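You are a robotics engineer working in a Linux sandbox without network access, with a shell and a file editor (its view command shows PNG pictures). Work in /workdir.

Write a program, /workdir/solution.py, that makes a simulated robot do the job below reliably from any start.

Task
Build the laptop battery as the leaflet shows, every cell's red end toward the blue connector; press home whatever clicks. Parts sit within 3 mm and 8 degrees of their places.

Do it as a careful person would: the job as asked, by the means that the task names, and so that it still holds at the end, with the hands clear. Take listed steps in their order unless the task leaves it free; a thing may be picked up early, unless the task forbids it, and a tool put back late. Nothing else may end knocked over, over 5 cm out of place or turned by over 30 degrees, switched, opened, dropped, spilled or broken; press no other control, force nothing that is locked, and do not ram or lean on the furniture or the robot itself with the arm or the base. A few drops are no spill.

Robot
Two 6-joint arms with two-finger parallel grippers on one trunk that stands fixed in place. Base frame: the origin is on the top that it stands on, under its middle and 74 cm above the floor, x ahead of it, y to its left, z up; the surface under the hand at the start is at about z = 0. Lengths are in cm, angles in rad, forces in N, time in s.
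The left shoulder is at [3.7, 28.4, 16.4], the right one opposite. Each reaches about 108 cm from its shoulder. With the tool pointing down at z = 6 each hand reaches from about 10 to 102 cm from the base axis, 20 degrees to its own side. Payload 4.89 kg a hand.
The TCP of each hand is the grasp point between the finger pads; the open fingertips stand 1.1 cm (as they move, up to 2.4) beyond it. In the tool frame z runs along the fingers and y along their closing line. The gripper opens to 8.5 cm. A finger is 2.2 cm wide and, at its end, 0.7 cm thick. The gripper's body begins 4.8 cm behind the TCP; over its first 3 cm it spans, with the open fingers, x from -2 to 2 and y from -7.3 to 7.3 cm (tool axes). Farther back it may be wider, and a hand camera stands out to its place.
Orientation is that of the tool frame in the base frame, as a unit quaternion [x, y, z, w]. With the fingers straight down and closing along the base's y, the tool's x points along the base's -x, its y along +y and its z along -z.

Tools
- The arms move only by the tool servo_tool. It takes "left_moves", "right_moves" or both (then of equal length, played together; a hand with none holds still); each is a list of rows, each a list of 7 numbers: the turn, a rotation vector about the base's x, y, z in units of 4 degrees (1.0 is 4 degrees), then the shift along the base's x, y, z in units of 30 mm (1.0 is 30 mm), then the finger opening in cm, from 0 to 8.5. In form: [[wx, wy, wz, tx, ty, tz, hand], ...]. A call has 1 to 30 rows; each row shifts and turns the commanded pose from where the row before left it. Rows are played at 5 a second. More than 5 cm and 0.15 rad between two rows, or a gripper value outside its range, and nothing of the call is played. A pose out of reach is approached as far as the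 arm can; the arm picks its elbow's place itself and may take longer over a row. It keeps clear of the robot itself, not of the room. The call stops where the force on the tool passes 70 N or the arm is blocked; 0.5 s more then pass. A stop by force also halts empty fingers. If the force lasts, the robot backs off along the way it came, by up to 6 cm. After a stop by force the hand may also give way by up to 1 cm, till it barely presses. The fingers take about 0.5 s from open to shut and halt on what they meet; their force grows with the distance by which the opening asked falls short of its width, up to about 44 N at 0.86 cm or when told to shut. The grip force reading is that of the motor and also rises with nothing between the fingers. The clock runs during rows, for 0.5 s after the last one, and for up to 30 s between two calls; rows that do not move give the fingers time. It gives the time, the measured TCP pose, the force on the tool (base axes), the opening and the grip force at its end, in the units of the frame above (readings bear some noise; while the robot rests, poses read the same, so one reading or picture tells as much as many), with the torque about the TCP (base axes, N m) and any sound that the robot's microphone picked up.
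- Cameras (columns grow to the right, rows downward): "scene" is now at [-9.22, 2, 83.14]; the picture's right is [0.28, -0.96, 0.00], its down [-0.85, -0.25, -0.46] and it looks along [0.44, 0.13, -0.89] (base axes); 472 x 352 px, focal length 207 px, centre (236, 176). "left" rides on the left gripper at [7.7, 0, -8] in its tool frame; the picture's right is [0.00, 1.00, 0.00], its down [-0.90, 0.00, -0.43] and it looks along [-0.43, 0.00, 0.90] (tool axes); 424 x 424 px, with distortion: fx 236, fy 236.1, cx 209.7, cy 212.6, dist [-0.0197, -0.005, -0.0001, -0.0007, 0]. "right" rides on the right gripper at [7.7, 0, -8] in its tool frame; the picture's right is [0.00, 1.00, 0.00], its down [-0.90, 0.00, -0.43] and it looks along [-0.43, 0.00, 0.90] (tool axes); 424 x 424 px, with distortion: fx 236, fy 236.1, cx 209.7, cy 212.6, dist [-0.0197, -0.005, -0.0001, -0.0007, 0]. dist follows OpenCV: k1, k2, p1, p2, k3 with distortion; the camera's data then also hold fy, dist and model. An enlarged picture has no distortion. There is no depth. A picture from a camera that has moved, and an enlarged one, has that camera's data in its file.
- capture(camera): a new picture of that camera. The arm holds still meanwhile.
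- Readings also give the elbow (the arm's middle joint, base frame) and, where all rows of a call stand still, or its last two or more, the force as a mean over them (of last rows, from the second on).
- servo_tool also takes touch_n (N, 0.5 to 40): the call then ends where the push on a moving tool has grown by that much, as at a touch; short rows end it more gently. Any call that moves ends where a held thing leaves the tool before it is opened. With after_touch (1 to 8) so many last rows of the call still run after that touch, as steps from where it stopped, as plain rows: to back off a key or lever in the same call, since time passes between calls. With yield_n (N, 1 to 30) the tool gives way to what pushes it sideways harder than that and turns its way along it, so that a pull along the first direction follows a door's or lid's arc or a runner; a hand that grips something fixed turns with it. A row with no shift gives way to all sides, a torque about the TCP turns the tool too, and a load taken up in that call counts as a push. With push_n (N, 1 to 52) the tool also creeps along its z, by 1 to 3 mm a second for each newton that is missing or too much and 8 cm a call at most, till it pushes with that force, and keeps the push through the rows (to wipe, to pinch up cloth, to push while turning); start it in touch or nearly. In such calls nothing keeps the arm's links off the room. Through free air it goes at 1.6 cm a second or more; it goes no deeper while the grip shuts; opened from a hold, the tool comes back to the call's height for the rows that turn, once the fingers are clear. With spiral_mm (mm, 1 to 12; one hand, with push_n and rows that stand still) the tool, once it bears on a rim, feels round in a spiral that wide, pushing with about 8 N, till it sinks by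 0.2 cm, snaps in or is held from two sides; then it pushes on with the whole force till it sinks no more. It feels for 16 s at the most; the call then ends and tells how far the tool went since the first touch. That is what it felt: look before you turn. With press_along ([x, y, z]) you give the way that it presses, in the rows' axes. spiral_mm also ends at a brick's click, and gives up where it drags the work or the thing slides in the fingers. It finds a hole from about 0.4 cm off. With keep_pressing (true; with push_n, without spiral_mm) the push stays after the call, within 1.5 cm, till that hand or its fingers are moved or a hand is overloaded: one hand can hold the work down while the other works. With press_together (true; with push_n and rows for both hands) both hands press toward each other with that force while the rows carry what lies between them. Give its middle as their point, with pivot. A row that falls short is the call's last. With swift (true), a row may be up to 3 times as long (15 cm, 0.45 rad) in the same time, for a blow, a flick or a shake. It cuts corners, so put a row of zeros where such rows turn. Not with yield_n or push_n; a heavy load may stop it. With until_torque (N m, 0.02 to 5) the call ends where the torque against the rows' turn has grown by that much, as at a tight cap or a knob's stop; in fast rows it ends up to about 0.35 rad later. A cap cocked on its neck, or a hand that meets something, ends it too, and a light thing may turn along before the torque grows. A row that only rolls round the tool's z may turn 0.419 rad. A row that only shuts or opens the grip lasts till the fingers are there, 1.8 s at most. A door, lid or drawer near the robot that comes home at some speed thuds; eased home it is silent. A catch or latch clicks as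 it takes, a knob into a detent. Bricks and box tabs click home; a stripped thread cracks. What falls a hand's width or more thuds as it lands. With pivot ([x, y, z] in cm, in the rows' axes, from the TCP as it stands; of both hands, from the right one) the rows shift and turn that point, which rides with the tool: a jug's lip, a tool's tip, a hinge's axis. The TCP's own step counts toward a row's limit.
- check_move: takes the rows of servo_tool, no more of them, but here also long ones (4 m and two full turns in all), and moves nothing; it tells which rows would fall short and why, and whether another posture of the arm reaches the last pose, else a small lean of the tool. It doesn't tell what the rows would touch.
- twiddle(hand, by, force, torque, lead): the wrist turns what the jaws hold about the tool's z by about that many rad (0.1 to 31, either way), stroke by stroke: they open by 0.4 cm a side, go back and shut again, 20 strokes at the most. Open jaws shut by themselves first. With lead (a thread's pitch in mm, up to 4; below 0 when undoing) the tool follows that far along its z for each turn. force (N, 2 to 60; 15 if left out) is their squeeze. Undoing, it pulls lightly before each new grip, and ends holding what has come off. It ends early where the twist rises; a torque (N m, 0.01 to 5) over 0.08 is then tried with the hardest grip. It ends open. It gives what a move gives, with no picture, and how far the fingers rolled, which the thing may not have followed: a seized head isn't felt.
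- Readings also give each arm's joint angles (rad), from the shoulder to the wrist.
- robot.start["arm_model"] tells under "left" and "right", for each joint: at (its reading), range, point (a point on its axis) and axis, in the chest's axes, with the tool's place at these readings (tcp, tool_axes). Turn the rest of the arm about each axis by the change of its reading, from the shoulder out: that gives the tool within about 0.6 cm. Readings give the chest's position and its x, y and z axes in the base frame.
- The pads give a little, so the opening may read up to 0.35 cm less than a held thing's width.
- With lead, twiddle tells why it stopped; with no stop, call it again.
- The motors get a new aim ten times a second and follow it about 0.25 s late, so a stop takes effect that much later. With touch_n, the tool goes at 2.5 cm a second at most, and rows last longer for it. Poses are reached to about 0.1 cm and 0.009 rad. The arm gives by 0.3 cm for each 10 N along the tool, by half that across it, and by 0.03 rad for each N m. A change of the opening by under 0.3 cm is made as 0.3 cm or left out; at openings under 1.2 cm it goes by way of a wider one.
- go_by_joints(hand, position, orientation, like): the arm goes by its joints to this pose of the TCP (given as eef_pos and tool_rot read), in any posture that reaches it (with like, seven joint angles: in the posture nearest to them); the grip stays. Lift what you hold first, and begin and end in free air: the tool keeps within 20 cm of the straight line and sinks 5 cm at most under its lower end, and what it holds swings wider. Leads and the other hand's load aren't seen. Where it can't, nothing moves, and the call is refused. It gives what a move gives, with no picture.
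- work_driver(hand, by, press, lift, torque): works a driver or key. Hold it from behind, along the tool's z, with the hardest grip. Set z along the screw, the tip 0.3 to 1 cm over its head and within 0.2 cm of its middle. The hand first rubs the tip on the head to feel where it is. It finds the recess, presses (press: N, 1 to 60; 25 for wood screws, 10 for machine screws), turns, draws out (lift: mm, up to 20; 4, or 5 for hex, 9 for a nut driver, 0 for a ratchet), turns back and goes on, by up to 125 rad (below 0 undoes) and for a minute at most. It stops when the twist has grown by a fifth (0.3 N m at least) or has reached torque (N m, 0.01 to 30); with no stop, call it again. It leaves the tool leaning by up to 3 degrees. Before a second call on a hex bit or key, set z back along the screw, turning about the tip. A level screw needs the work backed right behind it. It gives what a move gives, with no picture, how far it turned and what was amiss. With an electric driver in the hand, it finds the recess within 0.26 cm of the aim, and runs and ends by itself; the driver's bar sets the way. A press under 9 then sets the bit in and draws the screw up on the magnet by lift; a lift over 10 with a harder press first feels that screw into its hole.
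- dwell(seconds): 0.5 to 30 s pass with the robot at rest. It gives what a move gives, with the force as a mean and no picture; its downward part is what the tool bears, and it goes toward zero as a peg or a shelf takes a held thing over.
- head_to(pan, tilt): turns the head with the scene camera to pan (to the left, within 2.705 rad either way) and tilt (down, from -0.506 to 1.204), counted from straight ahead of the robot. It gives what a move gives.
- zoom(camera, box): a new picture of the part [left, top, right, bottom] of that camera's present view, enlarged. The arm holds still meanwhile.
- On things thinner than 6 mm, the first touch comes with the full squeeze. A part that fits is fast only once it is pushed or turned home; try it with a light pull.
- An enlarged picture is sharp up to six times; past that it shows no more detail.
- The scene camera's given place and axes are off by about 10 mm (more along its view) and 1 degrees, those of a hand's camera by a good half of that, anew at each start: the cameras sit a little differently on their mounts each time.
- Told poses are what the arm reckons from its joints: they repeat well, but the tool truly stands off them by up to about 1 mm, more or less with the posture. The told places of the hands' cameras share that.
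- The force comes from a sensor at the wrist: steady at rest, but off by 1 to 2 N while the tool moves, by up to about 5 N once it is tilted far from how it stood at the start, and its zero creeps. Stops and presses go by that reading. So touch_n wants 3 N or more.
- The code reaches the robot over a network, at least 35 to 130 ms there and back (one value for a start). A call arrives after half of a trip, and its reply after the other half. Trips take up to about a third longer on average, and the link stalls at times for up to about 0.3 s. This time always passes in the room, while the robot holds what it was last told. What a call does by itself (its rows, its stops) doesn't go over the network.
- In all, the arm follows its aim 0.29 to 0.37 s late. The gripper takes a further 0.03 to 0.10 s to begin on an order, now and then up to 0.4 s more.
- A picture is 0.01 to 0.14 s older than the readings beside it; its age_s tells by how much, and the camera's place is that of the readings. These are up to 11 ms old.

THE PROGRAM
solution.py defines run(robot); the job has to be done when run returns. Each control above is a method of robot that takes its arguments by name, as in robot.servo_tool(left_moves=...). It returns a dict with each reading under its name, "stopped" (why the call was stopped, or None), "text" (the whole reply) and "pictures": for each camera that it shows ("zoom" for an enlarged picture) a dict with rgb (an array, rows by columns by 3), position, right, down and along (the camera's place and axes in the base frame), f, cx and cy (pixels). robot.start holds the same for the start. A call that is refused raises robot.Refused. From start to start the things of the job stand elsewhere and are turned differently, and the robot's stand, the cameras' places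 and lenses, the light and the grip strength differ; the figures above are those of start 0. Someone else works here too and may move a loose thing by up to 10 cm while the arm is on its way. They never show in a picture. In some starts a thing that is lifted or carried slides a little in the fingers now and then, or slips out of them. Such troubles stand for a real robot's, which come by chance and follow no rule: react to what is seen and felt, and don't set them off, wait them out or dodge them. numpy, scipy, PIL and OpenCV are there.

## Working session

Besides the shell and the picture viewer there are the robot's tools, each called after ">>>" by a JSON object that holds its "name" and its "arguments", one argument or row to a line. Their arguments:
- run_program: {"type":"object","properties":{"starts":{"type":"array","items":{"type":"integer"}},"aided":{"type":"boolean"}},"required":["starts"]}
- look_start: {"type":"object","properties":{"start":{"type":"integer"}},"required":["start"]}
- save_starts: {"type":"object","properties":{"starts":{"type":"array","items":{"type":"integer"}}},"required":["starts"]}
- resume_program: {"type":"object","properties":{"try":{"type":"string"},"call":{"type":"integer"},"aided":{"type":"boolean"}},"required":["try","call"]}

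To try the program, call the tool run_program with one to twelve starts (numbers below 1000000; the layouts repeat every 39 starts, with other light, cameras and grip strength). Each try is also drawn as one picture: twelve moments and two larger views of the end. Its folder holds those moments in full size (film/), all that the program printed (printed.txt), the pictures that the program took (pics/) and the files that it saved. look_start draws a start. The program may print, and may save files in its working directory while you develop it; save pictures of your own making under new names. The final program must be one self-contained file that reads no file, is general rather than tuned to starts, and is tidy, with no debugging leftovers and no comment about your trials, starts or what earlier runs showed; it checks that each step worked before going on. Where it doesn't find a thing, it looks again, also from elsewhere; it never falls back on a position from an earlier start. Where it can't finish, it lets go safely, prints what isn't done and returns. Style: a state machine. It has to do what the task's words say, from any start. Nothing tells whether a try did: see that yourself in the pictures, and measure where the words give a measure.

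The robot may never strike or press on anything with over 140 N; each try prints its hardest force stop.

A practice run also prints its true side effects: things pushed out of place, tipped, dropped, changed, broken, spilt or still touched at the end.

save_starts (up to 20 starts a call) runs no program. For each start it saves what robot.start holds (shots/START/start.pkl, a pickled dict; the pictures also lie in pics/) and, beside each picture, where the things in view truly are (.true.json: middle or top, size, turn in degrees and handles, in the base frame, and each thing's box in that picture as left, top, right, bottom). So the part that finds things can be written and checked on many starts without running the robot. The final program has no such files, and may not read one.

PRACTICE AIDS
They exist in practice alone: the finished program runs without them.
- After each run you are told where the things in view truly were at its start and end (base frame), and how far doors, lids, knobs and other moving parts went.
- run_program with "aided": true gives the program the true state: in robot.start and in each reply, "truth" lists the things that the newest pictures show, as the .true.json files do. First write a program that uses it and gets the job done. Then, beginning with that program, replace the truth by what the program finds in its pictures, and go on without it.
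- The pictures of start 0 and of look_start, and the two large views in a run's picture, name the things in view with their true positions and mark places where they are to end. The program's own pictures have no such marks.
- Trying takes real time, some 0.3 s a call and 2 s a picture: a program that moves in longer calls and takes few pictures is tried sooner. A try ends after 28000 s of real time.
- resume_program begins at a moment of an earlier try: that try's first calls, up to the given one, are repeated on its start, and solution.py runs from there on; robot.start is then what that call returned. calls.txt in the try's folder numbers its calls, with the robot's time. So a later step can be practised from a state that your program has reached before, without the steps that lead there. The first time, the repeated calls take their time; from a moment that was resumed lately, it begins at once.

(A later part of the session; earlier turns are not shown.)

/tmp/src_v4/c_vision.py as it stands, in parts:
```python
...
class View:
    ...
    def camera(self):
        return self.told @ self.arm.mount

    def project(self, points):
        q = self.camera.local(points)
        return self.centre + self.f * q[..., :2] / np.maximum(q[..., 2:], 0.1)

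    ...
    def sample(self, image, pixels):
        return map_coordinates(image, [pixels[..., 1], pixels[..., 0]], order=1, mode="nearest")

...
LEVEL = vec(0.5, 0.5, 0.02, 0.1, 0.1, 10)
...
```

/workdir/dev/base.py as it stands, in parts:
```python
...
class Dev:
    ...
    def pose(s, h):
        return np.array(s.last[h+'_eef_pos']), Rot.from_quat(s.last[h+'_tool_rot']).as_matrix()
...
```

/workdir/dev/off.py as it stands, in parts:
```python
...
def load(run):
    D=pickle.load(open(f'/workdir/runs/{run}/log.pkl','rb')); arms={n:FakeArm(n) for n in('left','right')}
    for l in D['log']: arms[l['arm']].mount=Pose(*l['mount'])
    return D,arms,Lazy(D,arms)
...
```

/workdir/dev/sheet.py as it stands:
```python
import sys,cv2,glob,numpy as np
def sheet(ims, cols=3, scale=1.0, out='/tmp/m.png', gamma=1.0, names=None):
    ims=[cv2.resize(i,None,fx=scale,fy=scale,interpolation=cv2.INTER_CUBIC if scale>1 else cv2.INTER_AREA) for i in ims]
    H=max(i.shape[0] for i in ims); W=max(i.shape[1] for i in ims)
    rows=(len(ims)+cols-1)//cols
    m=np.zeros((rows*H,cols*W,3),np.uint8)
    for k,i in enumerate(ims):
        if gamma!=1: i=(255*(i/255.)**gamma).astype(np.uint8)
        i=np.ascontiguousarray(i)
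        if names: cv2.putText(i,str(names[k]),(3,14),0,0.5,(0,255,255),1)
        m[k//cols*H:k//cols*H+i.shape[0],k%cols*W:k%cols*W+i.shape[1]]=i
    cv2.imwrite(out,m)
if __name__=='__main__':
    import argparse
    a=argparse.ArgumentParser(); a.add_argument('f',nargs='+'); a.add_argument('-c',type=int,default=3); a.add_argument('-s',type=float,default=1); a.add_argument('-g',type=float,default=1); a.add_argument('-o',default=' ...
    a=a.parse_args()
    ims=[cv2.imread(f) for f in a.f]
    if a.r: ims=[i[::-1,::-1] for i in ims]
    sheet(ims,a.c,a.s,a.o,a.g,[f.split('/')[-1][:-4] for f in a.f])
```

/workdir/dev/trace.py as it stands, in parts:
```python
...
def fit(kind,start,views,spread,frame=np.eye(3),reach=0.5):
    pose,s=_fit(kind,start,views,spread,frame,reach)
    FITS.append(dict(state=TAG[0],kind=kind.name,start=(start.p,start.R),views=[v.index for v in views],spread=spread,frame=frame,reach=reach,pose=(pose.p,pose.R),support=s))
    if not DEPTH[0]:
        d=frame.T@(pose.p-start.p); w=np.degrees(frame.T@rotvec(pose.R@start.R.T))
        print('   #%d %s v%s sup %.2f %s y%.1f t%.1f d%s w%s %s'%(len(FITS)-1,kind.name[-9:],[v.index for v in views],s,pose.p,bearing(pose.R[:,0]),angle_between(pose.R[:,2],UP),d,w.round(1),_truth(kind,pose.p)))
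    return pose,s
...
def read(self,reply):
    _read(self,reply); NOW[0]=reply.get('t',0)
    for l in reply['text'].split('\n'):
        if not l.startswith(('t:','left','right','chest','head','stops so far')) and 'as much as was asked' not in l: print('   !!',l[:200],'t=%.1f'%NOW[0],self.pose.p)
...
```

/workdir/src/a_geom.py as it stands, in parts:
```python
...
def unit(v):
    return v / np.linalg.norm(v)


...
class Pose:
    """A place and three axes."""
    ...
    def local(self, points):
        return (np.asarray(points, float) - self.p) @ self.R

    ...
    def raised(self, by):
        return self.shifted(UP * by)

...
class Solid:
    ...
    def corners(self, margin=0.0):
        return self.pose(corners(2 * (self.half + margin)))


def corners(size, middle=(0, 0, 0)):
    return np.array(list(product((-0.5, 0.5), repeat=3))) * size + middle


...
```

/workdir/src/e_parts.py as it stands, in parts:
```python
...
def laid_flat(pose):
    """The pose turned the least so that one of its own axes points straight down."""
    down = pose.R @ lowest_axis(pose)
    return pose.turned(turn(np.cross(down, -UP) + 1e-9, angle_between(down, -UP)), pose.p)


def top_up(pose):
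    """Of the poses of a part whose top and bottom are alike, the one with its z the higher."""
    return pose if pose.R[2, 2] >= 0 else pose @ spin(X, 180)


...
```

View /tmp/m.png

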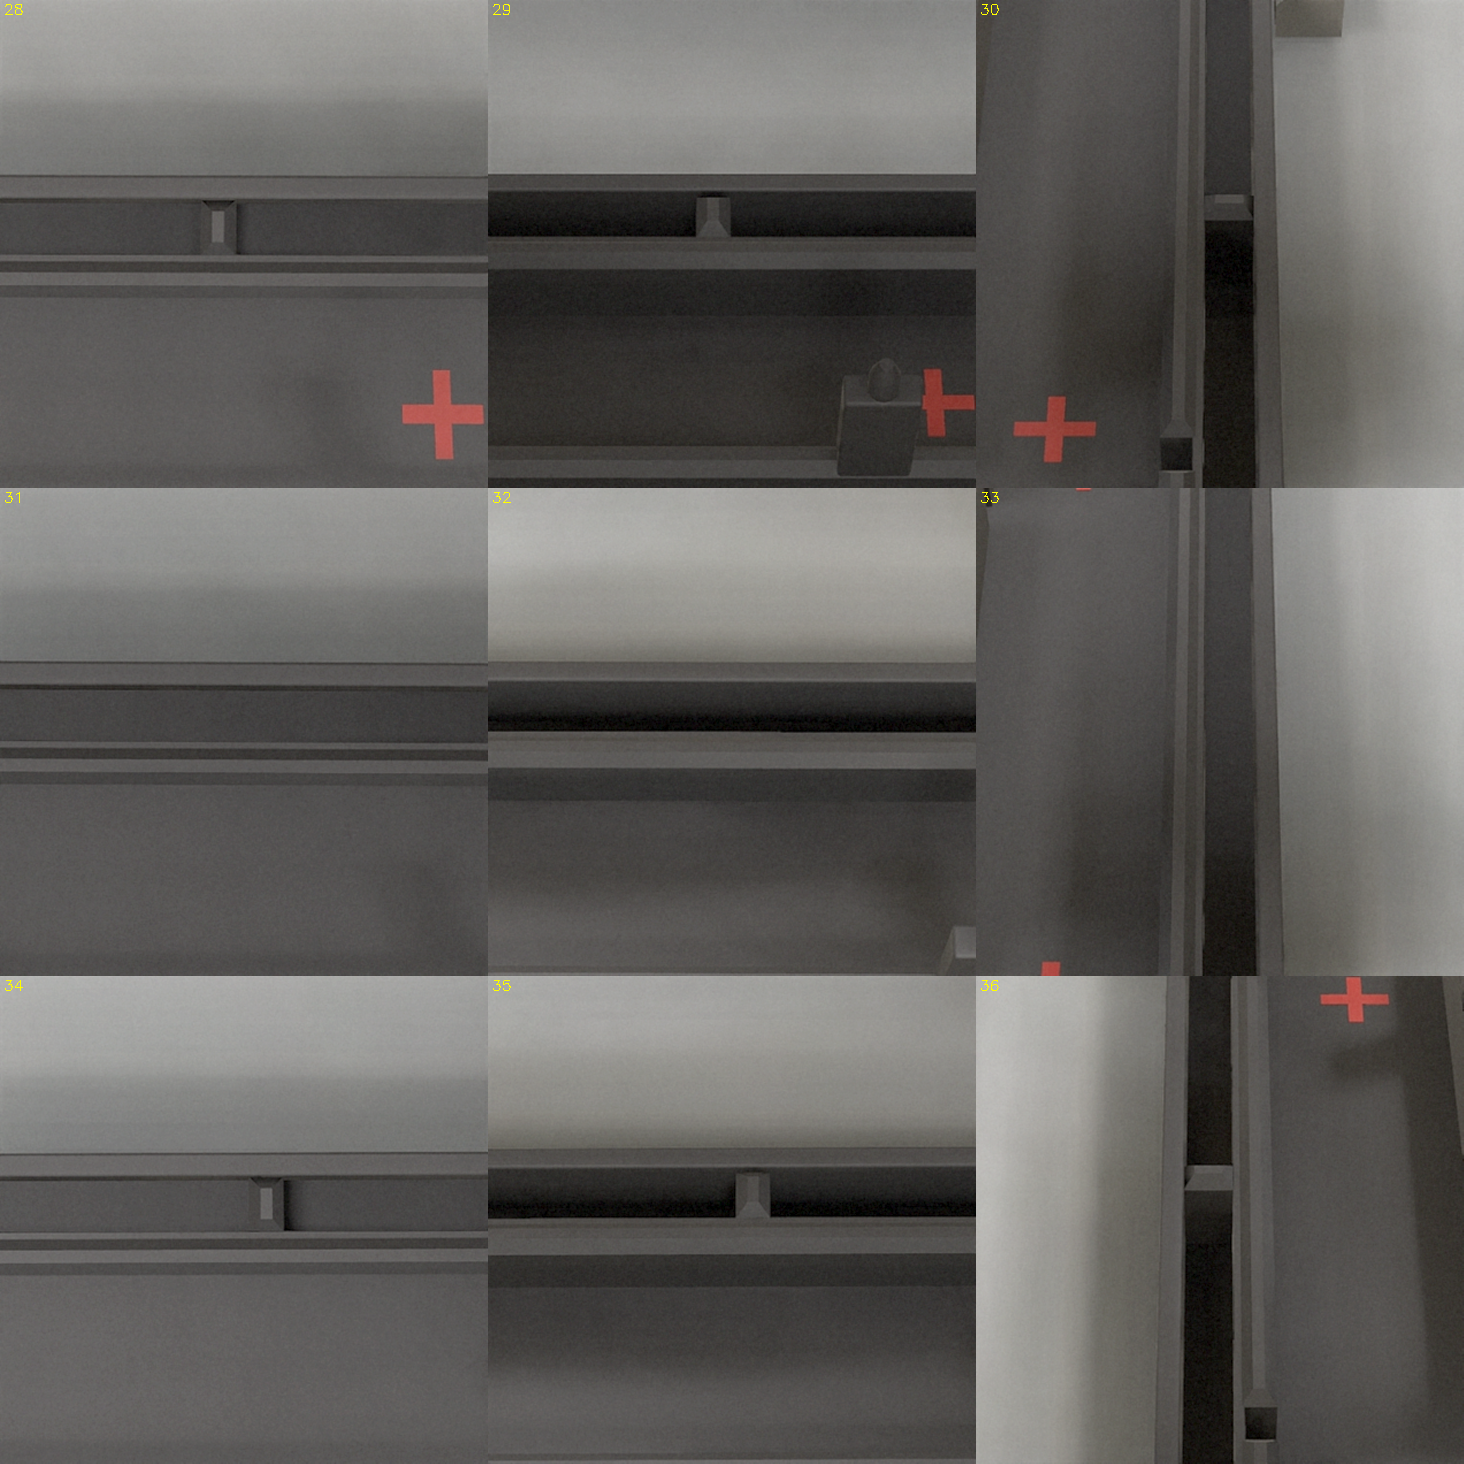

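```bash
cd /workdir; cat > /tmp/c1.py <<'E'
exec(open('/workdir/dev/off.py').read())
for run in ('028_start49','028_start40'):
    D,arms,V=load(run)
    S=Pose(*[f for f in D['fits'] if f['state']=='shellpose'][0]['pose'])
    for i,u in ((28,-6.9),(31,-0.9),(34,5.1)):
        v=V[i]; print(run,i,'cam',S.local(v.camera.p))
        for z in (0.9,):
            vs=np.arange(1.5,3.0,0.005); us=np.linspace(u+0.6,u+1.0,20)
            g=np.array([v.sample(v.grey,v.project(S([(a,b,z) for a in us]))).mean() for b in vs])
            d=gaussian_filter1d(np.log(g),1.5,order=1)
            pk=[(round(vs[k],3),round(d[k]*100,1)) for k in range(2,len(vs)-2) if abs(d[k])>0.008 and abs(d[k])==np.abs(d[k-2:k+3]).max()]
            print('  across',[(float(a),float(b)) for a,b in pk])
        if u!=-0.9:
            us=np.arange(u-0.8,u+0.8,0.005); vs=np.linspace(2.27,2.42,10)
            g=np.array([v.sample(v.grey,v.project(S([(a,b,0.85) for b in vs]))).mean() for a in us])
            d=gaussian_filter1d(np.log(g),1.5,order=1)
            print('  along',[(round(float(us[k]),3),round(float(d[k])*100,1)) for k in range(2,len(us)-2) if abs(d[k])>0.008 and abs(d[k])==np.abs(d[k-2:k+3]).max()])
E
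python3 /tmp/c1.py
```

```text
028_start49 28 cam [-6.86  1.95 15.77]
  across [(1.825, -2.5999999046325684), (1.925, 6.800000190734863), (2.03, -12.100000381469727), (2.12, 10.699999809265137), (2.175, -11.0), (2.215, 1.399999976158142), (2.595, -1.399999976158142), (2.64, 13.199999809265137), (2.685, -1.100000023841858), (2.81, -4.900000095367432), (2.835, 9.699999809265137)]
  along [(-7.485, 1.0), (-7.32, -1.5), (-7.285, -0.9), (-7.25, 2.9), (-7.15, 8.6), (-7.04, -9.6), (-6.995, -1.0), (-6.93, -10.5), (-6.9, 4.6)]
028_start49 31 cam [-0.83  1.86 15.71]
  across [(1.8, -4.300000190734863), (1.9, 7.599999904632568), (2.005, -12.800000190734863), (2.09, 12.699999809265137), (2.145, -9.699999809265137), (2.175, 1.399999976158142), (2.565, -7.199999809265137), (2.61, 13.0), (2.78, -6.300000190734863), (2.805, 10.899999618530273)]
028_start49 34 cam [ 5.19  1.94 15.82]
  across [(1.805, -4.599999904632568), (1.9, 7.199999809265137), (2.01, -12.800000190734863), (2.095, 10.100000381469727), (2.15, -11.5), (2.19, 2.4000000953674316), (2.575, -7.5), (2.615, 13.800000190734863), (2.785, -6.400000095367432), (2.81, 11.399999618530273)]
  along [(5.13, -1.9), (5.235, 8.9), (5.34, -12.2), (5.44, -29.1), (5.485, 13.5), (5.6, 2.2), (5.685, 1.0)]
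028_start40 28 cam [-7.24  1.96 15.52]
  across [(1.795, -2.5999999046325684), (1.895, 6.199999809265137), (2.0, -13.600000381469727), (2.085, 12.0), (2.145, -13.800000190734863), (2.175, 1.5), (2.565, -2.299999952316284), (2.605, 13.199999809265137), (2.775, -5.5), (2.8, 9.199999809265137)]
  along [(-7.295, 1.8), (-7.19, 8.3), (-7.085, -10.2), (-6.98, -23.6), (-6.95, 9.5), (-6.235, 0.8)]
028_start40 31 cam [-1.23  1.96 15.43]
  across [(1.81, -2.4000000953674316), (1.905, 6.300000190734863), (2.015, -12.800000190734863), (2.055, -0.8999999761581421), (2.1, 12.800000190734863), (2.155, -11.5), (2.205, 1.899999976158142), (2.62, 10.800000190734863), (2.79, -5.699999809265137), (2.815, 10.699999809265137)]
028_start40 34 cam [ 4.7   2.   15.55]
  across [(1.825, -3.0999999046325684), (1.925, 6.699999809265137), (2.03, -13.5), (2.115, 12.600000381469727), (2.175, -12.5), (2.23, 1.600000023841858), (2.6, -4.0), (2.64, 14.300000190734863), (2.81, -5.099999904632568), (2.835, 8.899999618530273)]
  along [(4.805, -1.0), (5.09, -6.5), (5.115, 6.8), (5.215, 7.4), (5.325, -12.3), (5.425, -36.6), (5.465, 14.4), (5.87, -0.9)]
```

```bash
cd /workdir; awk '/examine.*protection/{p=1} p' runs/027_start40/trace.txt | grep -v "take_in\|^   #" | sed -n 7,125p | cut -c1-170
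```

```text
   HOLD ion board truth-expected (tool axes) [ 0.03 -0.03  0.08] tilt 1; taken [-0.02 -0.01  0.  ]
   feel (4,) touch left [0.  0.  0.5] F [0.  0.5 1.2] w 0.33  in shell [-0.01  0.    0.7 ]
[press] t=854 call=694 
   feel (5,) touch left [0.02 0.03 0.57] F [0.2 0.2 1.5] w 0.0 
   feel (5,) touch left [-0.01  0.04  0.56] F [-0.1  0.3  1.4] w 0.0 
   heights [-0.13 -0.14] snapped False
[check] t=868 call=702 
   shell v138 [29.72  5.64  1.12] y-90.11 d[ 0.04 -0.  ] [29.8, 5.6, 2.2]
The protection board is not home.
[examine] t=877 call=713 protection board [-0.89  2.31]
   recognise ion board v[141, 142] #310 sup 0.86 [32.88  6.55  1.84] y-89.9 t38.6 R2[-0.01  0.62  0.78] T[33.0, 6.5, 1.8] y-90 t139
   plan right None 0.5s
   recognise ion board v[143, 144] #318 sup 0.92 [32.88  6.55  1.85] y-90.1 t38.8 R2[-0.    0.63  0.78] T[33.0, 6.5, 1.8] y-90 t139
   plan left None 0.5s
[clear_way] t=892 call=729 
[examine] t=892 call=729 protection board [-0.89  2.31]
   recognise ion board v[145, 146] #326 sup 0.76 [32.89  6.56  1.79] y90.0 t36.8 R2[ 0.  -0.6  0.8] T[33.0, 6.5, 1.8] y-90 t139
   plan right None 0.9s
   recognise ion board v[147, 148] #334 sup 0.84 [32.87  6.54  1.85] y90.0 t38.1 R2[ 0.01 -0.62  0.79] T[33.0, 6.5, 1.8] y-90 t139
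   plan left None 0.5s
[clear_way] t=910 call=745 
[examine] t=910 call=745 protection board [-0.89  2.31]
   recognise per shell v[149, 150] #338 sup 0.69 [39.38  5.61  1.95] y-90.0 t0.0 R2[0. 0. 1.] 
   plan right move cost 9.0 open 7.00 roll 48 z[ 0. -0. -1.] 1.2s
[pick] t=920 call=754 
   take w 5.60 (5.60) F [-0.4  0.2  0.2]
[set_aside] t=933 call=761 
   feel (4,) touch left [0.11 0.02 0.4 ] F [-0.4  0.6  0.3] w 5.6 
[examine] t=944 call=769 protection board [-0.89  2.31]
   recognise ion board v[153, 154] #346 sup 0.76 [32.87  6.56  1.83] y90.1 t37.3 R2[ 0.   -0.61  0.8 ] T[33.0, 6.5, 1.8] y-90 t139
   plan right None 0.6s
   recognise ion board v[155, 156] #354 sup 0.85 [32.9   6.53  1.76] y90.0 t38.5 R2[ 0.   -0.62  0.78] T[33.0, 6.5, 1.8] y-90 t139
   plan left None 0.6s
[clear_way] t=958 call=783 
[nudge] t=958 call=783 
[examine] t=963 call=785 protection board [-0.89  2.31]
   recognise ion board v[157, 158] #362 sup 0.81 [32.89  6.54  1.84] y90.0 t38.6 R2[ 0.   -0.62  0.78] T[33.0, 6.5, 1.8] y-90 t139
   plan right None 0.6s
   recognise ion board v[159, 160] #370 sup 0.90 [32.93  6.56  1.77] y-90.1 t39.0 R2[-0.01  0.63  0.78] T[33.0, 6.5, 1.8] y-90 t139
   plan left None 0.5s
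[clear_way] t=980 call=801 
[examine] t=980 call=801 protection board [-0.89  2.31]
   recognise per shell v[161, 162] #374 sup 0.71 [39.27 12.6   1.95] y-90.0 t0.0 R2[0. 0. 1.] T[39.4, 12.5, 1.8] y-90 t0
   plan right move cost 9.0 open 7.00 roll 43 z[ 0. -0. -1.] 0.7s
[pick] t=991 call=811 
   take w 5.60 (5.60) F [-0.6  0.2 -0.3]
[set_aside] t=1004 call=818 
   feel (4,) touch left [-0.04  0.03  0.39] F [-0.7  0.5  0.1] w 5.6 
[examine] t=1016 call=826 protection board [-0.89  2.31]
   recognise ion board v[165, 166] #382 sup 0.78 [32.87  6.56  1.87] y90.3 t37.0 R2[ 0.01 -0.6   0.8 ] T[33.0, 6.5, 1.8] y-90 t138
   plan right None 0.5s
   recognise ion board v[167, 168] #390 sup 0.87 [32.93  6.54  1.75] y89.9 t39.1 R2[ 0.   -0.63  0.78] T[33.0, 6.5, 1.8] y-90 t138
   plan left None 0.6s
[clear_way] t=1030 call=840 
[nudge] t=1030 call=840 
[examine] t=1034 call=842 protection board [-0.89  2.31]
   recognise ion board v[169, 170] #398 sup 0.82 [32.86  6.56  1.86] y90.1 t38.1 R2[ 0.01 -0.62  0.79] T[33.0, 6.5, 1.8] y-90 t138
   plan right None 0.6s
   recognise ion board v[171, 172] #406 sup 0.89 [32.89  6.53  1.84] y-90.1 t39.2 R2[-0.    0.63  0.77] T[33.0, 6.5, 1.8] y-90 t138
   plan left None 0.6s
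[clear_way] t=1054 call=860 
[examine] t=1054 call=860 protection board [-0.89  2.31]
   recognise per shell v[173, 174] #412 sup 0.75 [39.11  5.73  1.97] y-90.0 t0.0 R2[0. 0. 1.] 
   plan right move cost 9.0 open 7.00 roll 47 z[ 0. -0. -1.] 0.9s
[pick] t=1066 call=871 
   take w 5.60 (5.60) F [-1.1  0.2  0.2]
[set_aside] t=1081 call=880 
   feel (4,) touch left [0.05 0.01 0.44] F [-0.5  0.   0.4] w 5.6 
[examine] t=1093 call=888 protection board [-0.89  2.31]
   recognise ion board v[177, 178] #420 sup 0.74 [32.84  6.59  1.84] y-90.1 t35.9 R2[-0.    0.59  0.81] T[33.0, 6.5, 1.8] y-90 t138
   plan right None 0.6s
   recognise ion board v[179, 180] #428 sup 0.82 [32.88  6.56  1.81] y89.9 t38.7 R2[ 0.01 -0.63  0.78] T[33.0, 6.5, 1.8] y-90 t138
   plan left None 0.6s
[clear_way] t=1107 call=902 
[nudge] t=1107 call=902 
[examine] t=1111 call=904 protection board [-0.89  2.31]
   recognise ion board v[181, 182] #436 sup 0.75 [32.85  6.55  1.84] y90.1 t35.7 R2[-0.   -0.58  0.81] T[33.0, 6.5, 1.8] y-90 t138
   plan right None 0.6s
   recognise ion board v[183, 184] #444 sup 0.85 [32.88  6.54  1.82] y89.9 t39.5 R2[ 0.   -0.64  0.77] T[33.0, 6.5, 1.8] y-90 t138
   plan left None 0.5s
[clear_way] t=1129 call=920 
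[examine] t=1129 call=920 protection board [-0.89  2.31]
   recognise per shell v[185, 186] #448 sup 0.71 [39.21 12.46  1.94] y-89.7 t0.0 R2[ 0. -0.  1.] T[39.3, 12.3, 1.8] y-90 t0
   plan right move cost 9.0 open 7.00 roll 43 z[-0. -0. -1.] 0.8s
[pick] t=1140 call=930 
   take w 5.60 (5.60) F [-0.8 -0.3  0.8]
[set_aside] t=1153 call=937 
   feel (4,) touch left [-0.03  0.11  0.41] F [-0.6  0.2 -0.4] w 5.6 
[examine] t=1165 call=945 protection board [-0.89  2.31]
   recognise ion board v[189, 190] #456 sup 0.77 [32.86  6.55  1.84] y90.0 t37.2 R2[ 0.  -0.6  0.8] T[33.0, 6.5, 1.8] y-90 t138
   plan right None 0.5s
   recognise ion board v[191, 192] #464 sup 0.84 [32.9   6.55  1.78] y89.9 t38.9 R2[ 0.   -0.63  0.78] T[33.0, 6.5, 1.8] y-90 t138
   plan left None 0.6s
[clear_way] t=1181 call=961 
[nudge] t=1181 call=961 
The protection board at (-0.9, 2.3) cm from the shell's middle could not be put in.
SKIPPED protection board at (-0.9, 2.3) cm from the shell's middle
[examine] t=1186 call=963 cell clamp [-5.78 -0.25]
   recognise ell clamp v[193, 194] #477 sup 0.87 [ 31.39 -12.41   2.1 ] y-81.9 t0.0 R2[-0. -0.  1.] T[31.5, -12.5, 2.0] y-82 t0
   plan right fit cost 0.0 open 2.70 roll -21 z[-0.  0. -1.] 1.1s
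[pick] t=1191 call=970 
   take w 1.60 (1.60) F [-0.9  0.1  0. ]
[insert] t=1202 call=977 
   HOLD ell clamp truth-expected (tool axes) [-0.12 -0.14  0.08] tilt 2; taken [-0.02 -0.04  0.02]
   feel (8,) touch left [0.02 0.01 0.55] F [-0.5  0.1  1.4] w 1.6  in shell [-0.01  0.03  0.13]
[press] t=1216 call=986 
   feel (5,) touch left [0.03 0.05 0.76] F [-0.7  0.2  1. ] w 0.0 
   !! heard: snap t=1227.0 [29.5  11.43  5.84]
   push snaps 1 F [-5.1 -7.8 39.5] dz -0.14
   feel (5,) touch left [-0.06 -0.08  0.65] F [-1.   0.1  1.5] w 0.0 
   heights [-0.05] snapped True
[check] t=1233 call=999 
[examine] t=1233 call=999 cell clamp [ 1.08 -0.25]
   shell v197 [29.78  5.68  1.12] y-90.04 d[-0.04  0.06] [29.9, 5.6, 2.2]
   recognise ell clamp v[199, 200] #493 sup 0.93 [ 31.4  -17.61   2.1 ] y80.1 t0.0 R2[0. 0. 1.] T[31.5, -17.7, 2.0] y-100 t0
   plan right fit cost 0.0 open 2.70 roll -31 z[-0.  0. -1.] 0.9s
[pick] t=1241 call=1012 
   take w 1.60 (1.60) F [-0.5  0.5  0.2]
[insert] t=1251 call=1019 
```

```bash
cd /workdir; for s in 83 89; do echo == $s; grep -v "^\[\|^   " runs/027_start$s/trace.txt | uniq -c; grep FINAL runs/027_start$s/trace.txt | awk '$NF>5'; done
```

```text
== 83
      1 DROP contact plate at [13.09 -5.26  5.06]
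      1 insert: the part slipped out of the fingers
      1 pick: the fingers missed the contact plate
      1 DROP contact plate at [12.99 -5.38  4.96]
      1 insert: the part slipped out of the fingers
      1 The contact plate is not where it was expected.
      1 A contact plate is nowhere to be found.
      1 SKIPPED contact plate at (-4.3, -0.2) cm from the shell's middle
      1 set_aside: the part slipped out of the fingers
      1 The cell is not where it was expected.
      3 The thermal fuse is not where it was expected.
      1 DROP protection board at [-0.01 -8.11  5.9 ]
      1 insert: the part slipped out of the fingers
      1 pick: the protection board seems to have moved
      1 FORCE INVERT
      1 The cell clamp is not where it was expected.
      2 pick: the cell clamp seems to have moved
      1 pick: the fingers missed the cell clamp
      2 The cell clamp is not where it was expected.
      1 The upper shell is not where it was expected.
      1 pick: the part slipped out of the fingers
      1 The battery is built.
   FINAL 6 cell [ 0.03 -0.05  0.  ] 0.0 22
   FINAL 12 protection board [ 0.08 -0.    0.05] 0.0 180
== 89
      1 DROP contact plate at [-8.66 -5.37  5.01]
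      1 insert: the part slipped out of the fingers
      1 DROP contact plate at [17.42 -5.68  5.03]
      1 insert: the part slipped out of the fingers
      1 DROP contact plate at [26.67 -6.35  5.03]
      1 insert: the part slipped out of the fingers
      1 pick: the cell seems to have moved
      1 The thermal fuse is not where it was expected.
      2 The thermal fuse is not home.
      1 DROP protection board at [-0.16 -6.05  5.83]
      1 insert: the part slipped out of the fingers
      2 pick: the fingers met something on the way to the protection board
      2 set_aside: no room to put the protection board aside
      4 pick: the fingers met something on the way to the protection board
      1 The protection board at (-0.9, 2.3) cm from the shell's middle could not be put in.
      1 SKIPPED protection board at (-0.9, 2.3) cm from the shell's middle
      1 FORCE INVERT
      1 The cell clamp is not where it was expected.
      1 The cell clamp at (1.1, -0.2) cm from the shell's middle could not be put in.
      1 SKIPPED cell clamp at (1.1, -0.2) cm from the shell's middle
      1 The cell clamp is not where it was expected.
      1 The battery is built.
   FINAL 4 cell [-0.05 -0.05  0.  ] 0.0 23
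   FINAL 5 cell [-0.02 -0.05  0.  ] 0.0 112
   FINAL 6 cell [-0.08  0.05  0.  ] 0.0 23
   FINAL 8 cell [-0.02  0.05  0.  ] 0.0 45
```

```bash
cd /workdir; cat > /tmp/c2.py <<'E'
exec(open('/workdir/dev/off.py').read())
import gc
for run in sys.argv[1:]:
    D,arms,V=load(run)
    F=[(i,f) for i,f in enumerate(D['fits']) if f['kind']=='protection board' and f['state']=='examine' and len(f['views'])==2]
    if not F: continue
    v0=F[0][1]['views']
    print(run,[t['centre'] for t in V[v0[0]].truth if 'protection' in t['name']])
    for i,f in F:
        if f['views']==v0:
            p=Pose(*f['pose']); print('  ',i,'sup %.2f'%f['support'],p.p,p.R[2],f['spread'][2:4])
    del D,V; gc.collect()
E
python3 /tmp/c2.py 027_start54 027_start57 027_start45 027_start53 027_start52
```

```text
027_start54 [[26.8, 15.5, 2.0]]
   277 sup 0.87 [26.84 15.43  1.95] [-0.   -0.07  1.  ] [ 0.4 10. ]
   278 sup 0.66 [26.77 15.41  1.99] [ 0. -0.  1.] [0.02 0.1 ]
   279 sup 0.87 [26.84 15.43  1.95] [-0.   -0.07  1.  ] [ 0.4 10. ]
   280 sup 0.66 [26.77 15.41  1.99] [ 0. -0.  1.] [0.02 0.1 ]
   281 sup 0.59 [27.7  15.42  0.85] [-0.01  0.95 -0.31] [ 0.4 10. ]
   282 sup 0.11 [25.86 15.5   2.91] [-0.99 -0.04  0.09] [ 0.4 10. ]
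   283 sup 0.59 [27.7  15.42  0.86] [0.01 0.95 0.31] [ 0.4 10. ]
   284 sup 0.79 [26.85 15.43  1.97] [-0.    0.12  0.99] [ 0.4 10. ]
   285 sup 0.66 [26.77 15.41  1.99] [-0.  0.  1.] [0.02 0.1 ]
   286 sup 0.79 [26.85 15.43  1.97] [ 0.   -0.12  0.99] [ 0.4 10. ]
   287 sup 0.66 [26.77 15.41  1.99] [ 0. -0.  1.] [0.02 0.1 ]
027_start57 [[26.8, 10.5, 2.0]]
   327 sup 0.75 [26.9  10.55  1.93] [ 0.   -0.09  1.  ] [ 0.4 10. ]
   328 sup 0.59 [26.83 10.57  1.95] [ 0. -0.  1.] [0.02 0.1 ]
027_start45 [[26.8, 10.5, 2.0]]
   272 sup 0.80 [26.94 10.53  1.96] [ 0.01 -0.08  1.  ] [ 0.4 10. ]
   273 sup 0.61 [26.87 10.53  1.98] [ 0. -0.  1.] [0.02 0.1 ]
   274 sup 0.79 [26.94 10.52  1.96] [ 0.01 -0.08  1.  ] [ 0.4 10. ]
   275 sup 0.61 [26.87 10.53  1.98] [ 0. -0.  1.] [0.02 0.1 ]
   276 sup 0.53 [27.86 10.47  0.78] [ 0.    0.95 -0.31] [ 0.4 10. ]
   277 sup 0.12 [25.84 10.53  3.21] [-1.   -0.02  0.09] [ 0.4 10. ]
   278 sup 0.53 [27.85 10.47  0.78] [-0.    0.95  0.31] [ 0.4 10. ]
   279 sup 0.80 [26.94 10.53  1.96] [-0.01  0.08  1.  ] [ 0.4 10. ]
   280 sup 0.61 [26.87 10.53  1.98] [-0.  0.  1.] [0.02 0.1 ]
   281 sup 0.80 [26.94 10.53  1.96] [ 0.01 -0.08  1.  ] [ 0.4 10. ]
   282 sup 0.61 [26.87 10.53  1.98] [ 0. -0.  1.] [0.02 0.1 ]
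027_start53 [[26.8, 20.5, 2.0]]
   318 sup 0.72 [26.95 20.54  1.88] [-0.   -0.05  1.  ] [ 0.4 10. ]
   319 sup 0.62 [26.89 20.59  1.96] [-0. -0.  1.] [0.02 0.1 ]
   320 sup 0.72 [26.95 20.54  1.86] [ 0.   -0.05  1.  ] [ 0.4 10. ]
   321 sup 0.62 [26.89 20.59  1.96] [-0. -0.  1.] [0.02 0.1 ]
   322 sup 0.40 [27.31 20.64  1.41] [ 0.08  0.44 -0.89] [ 0.4 10. ]
   323 sup 0.40 [26.96 19.19  1.98] [-0.35 -0.06 -0.94] [ 0.4 10. ]
   324 sup 0.69 [26.95 20.5   1.91] [-0.    0.07  1.  ] [ 0.4 10. ]
   325 sup 0.62 [26.89 20.59  1.96] [0. 0. 1.] [0.02 0.1 ]
   326 sup 0.71 [26.95 20.52  1.85] [-0.01  0.05  1.  ] [ 0.4 10. ]
   327 sup 0.62 [26.89 20.59  1.96] [0. 0. 1.] [0.02 0.1 ]
   328 sup 0.71 [26.95 20.52  1.85] [ 0.01 -0.05  1.  ] [ 0.4 10. ]
   329 sup 0.62 [26.89 20.59  1.96] [-0. -0.  1.] [0.02 0.1 ]
027_start52 [[21.8, 10.5, 2.0]]
   281 sup 0.82 [21.86 10.52  1.94] [ 0.01 -0.06  1.  ] [ 0.4 10. ]
   282 sup 0.68 [21.8  10.53  1.97] [ 0. -0.  1.] [0.02 0.1 ]
   283 sup 0.81 [21.86 10.52  1.95] [ 0.01 -0.06  1.  ] [ 0.4 10. ]
   284 sup 0.68 [21.8  10.53  1.97] [ 0. -0.  1.] [0.02 0.1 ]
   285 sup 0.50 [22.71 10.45  0.89] [ 0.03  0.96 -0.28] [ 0.4 10. ]
   286 sup 0.19 [21.89  9.93  2.  ] [-0.98 -0.13 -0.14] [ 0.4 10. ]
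   287 sup 0.50 [22.7  10.44  0.89] [-0.03  0.96  0.29] [ 0.4 10. ]
   288 sup 0.81 [21.86 10.52  1.95] [-0.01  0.07  1.  ] [ 0.4 10. ]
   289 sup 0.68 [21.8  10.53  1.97] [-0.  0.  1.] [0.02 0.1 ]
   290 sup 0.81 [21.86 10.52  1.95] [ 0.01 -0.07  1.  ] [ 0.4 10. ]
   291 sup 0.68 [21.8  10.53  1.97] [ 0. -0.  1.] [0.02 0.1 ]
```

```bash
cd /workdir; cat > /tmp/c3.py <<'E'
exec(open('/workdir/dev/off.py').read())
import gc
class C2(Circuit):
    c=0
    def outlines(self, view, pose):
        facing = unit(pose.local(view.camera.p))
        points = np.vstack([corners(self.size - (0, 0, 0.18), (0, 0, 0.09)), corners(self.size - (0.22, 2*self.c, 0))])
        if abs(facing[1]) < 0.2:
            points[points[:, 2] * facing[2] < 0, 0] *= 0.85
        return [(points, self.tint, 1)]
K=C2()
for run in sys.argv[1:]:
    D,arms,V=load(run)
    F=[f for i,f in enumerate(D['fits']) if f['kind']=='protection board' and f['state']=='examine' and len(f['views'])==2]
    f=F[0]; vs=[V[i] for i in f['views']]; print(run)
    for c in (0,0.05,0.08,0.11):
        K.c=c; p,s=fit(K,top_up(Pose(*f['start'])),vs,K.free,reach=0.6)
        q,s2=fit(K,laid_flat(p).raised(Pose(*F[1]['pose']).p[2]-p.p[2]),vs,LEVEL,reach=0.3)
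        print('  ',c,'%.2f'%s,p.p,p.R[2],'level %.2f'%s2,q.p)
    del D,V; gc.collect()
E
python3 /tmp/c3.py 027_start54 027_start57 027_start45 027_start53 027_start52 027_start55 027_start58
```

```text
027_start54
   0 0.88 [26.84 15.44  1.95] [ 0.   -0.07  1.  ] level 0.67 [26.78 15.44  1.98]
   0.05 0.87 [26.84 15.45  1.92] [ 0.   -0.05  1.  ] level 0.73 [26.78 15.43  1.98]
   0.08 0.86 [26.84 15.45  1.9 ] [ 0.   -0.04  1.  ] level 0.76 [26.78 15.44  1.98]
   0.11 0.83 [26.84 15.45  1.89] [ 0.   -0.03  1.  ] level 0.77 [26.77 15.44  1.98]
027_start57
   0 0.74 [26.89 10.55  1.93] [ 0.   -0.09  1.  ] level 0.59 [26.84 10.57  1.93]
   0.05 0.75 [26.88 10.55  1.91] [ 0.   -0.05  1.  ] level 0.63 [26.84 10.57  1.94]
   0.08 0.75 [26.88 10.55  1.89] [ 0.   -0.04  1.  ] level 0.66 [26.84 10.57  1.94]
   0.11 0.75 [26.88 10.55  1.88] [ 0.   -0.03  1.  ] level 0.68 [26.84 10.56  1.93]
027_start45
   0 0.80 [26.94 10.52  1.95] [ 0.01 -0.08  1.  ] level 0.62 [26.87 10.53  1.97]
   0.05 0.77 [26.92 10.52  1.95] [ 0.01 -0.05  1.  ] level 0.67 [26.87 10.53  1.97]
   0.08 0.75 [26.9  10.52  1.95] [ 0.01 -0.03  1.  ] level 0.71 [26.88 10.53  1.97]
   0.11 0.74 [26.89 10.52  1.95] [ 0.01 -0.02  1.  ] level 0.72 [26.87 10.53  1.97]
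027_start53
   0 0.73 [26.95 20.52  1.86] [ 0.01 -0.05  1.  ] level 0.63 [26.89 20.57  1.96]
   0.05 0.70 [26.94 20.51  1.85] [ 0.01 -0.03  1.  ] level 0.67 [26.88 20.57  1.96]
   0.08 0.68 [26.93 20.55  1.87] [-0.   -0.04  1.  ] level 0.66 [26.88 20.58  1.96]
   0.11 0.68 [26.93 20.55  1.87] [-0.   -0.04  1.  ] level 0.66 [26.88 20.58  1.96]
027_start52
   0 0.81 [21.86 10.52  1.95] [ 0.01 -0.06  1.  ] level 0.68 [21.81 10.52  1.97]
   0.05 0.79 [21.84 10.51  1.95] [ 0.01 -0.03  1.  ] level 0.75 [21.81 10.52  1.97]
   0.08 0.79 [21.82 10.51  1.95] [ 0.01 -0.02  1.  ] level 0.77 [21.8  10.52  1.97]
   0.11 0.78 [21.81 10.51  1.95] [ 0.01 -0.    1.  ] level 0.77 [21.8  10.53  1.97]
027_start55
   0 0.80 [26.87 10.45  1.96] [ 0.01 -0.06  1.  ] level 0.67 [26.83 10.46  1.96]
   0.05 0.78 [26.84 10.45  1.96] [ 0.01 -0.03  1.  ] level 0.73 [26.83 10.46  1.96]
   0.08 0.77 [26.83 10.45  1.96] [ 0.01 -0.02  1.  ] level 0.76 [26.82 10.46  1.96]
   0.11 0.75 [26.82 10.45  1.95] [ 0.01 -0.    1.  ] level 0.76 [26.81 10.46  1.96]
027_start58
   0 0.80 [21.88  5.54  1.93] [ 0.   -0.06  1.  ] level 0.68 [21.84  5.55  1.94]
   0.05 0.80 [21.88  5.54  1.91] [ 0.   -0.04  1.  ] level 0.74 [21.84  5.55  1.95]
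   0.08 0.79 [21.87  5.53  1.89] [ 0.01 -0.02  1.  ] level 0.76 [21.83  5.55  1.95]
   0.11 0.78 [21.86  5.54  1.88] [ 0.01 -0.    1.  ] level 0.76 [21.83  5.55  1.94]
```

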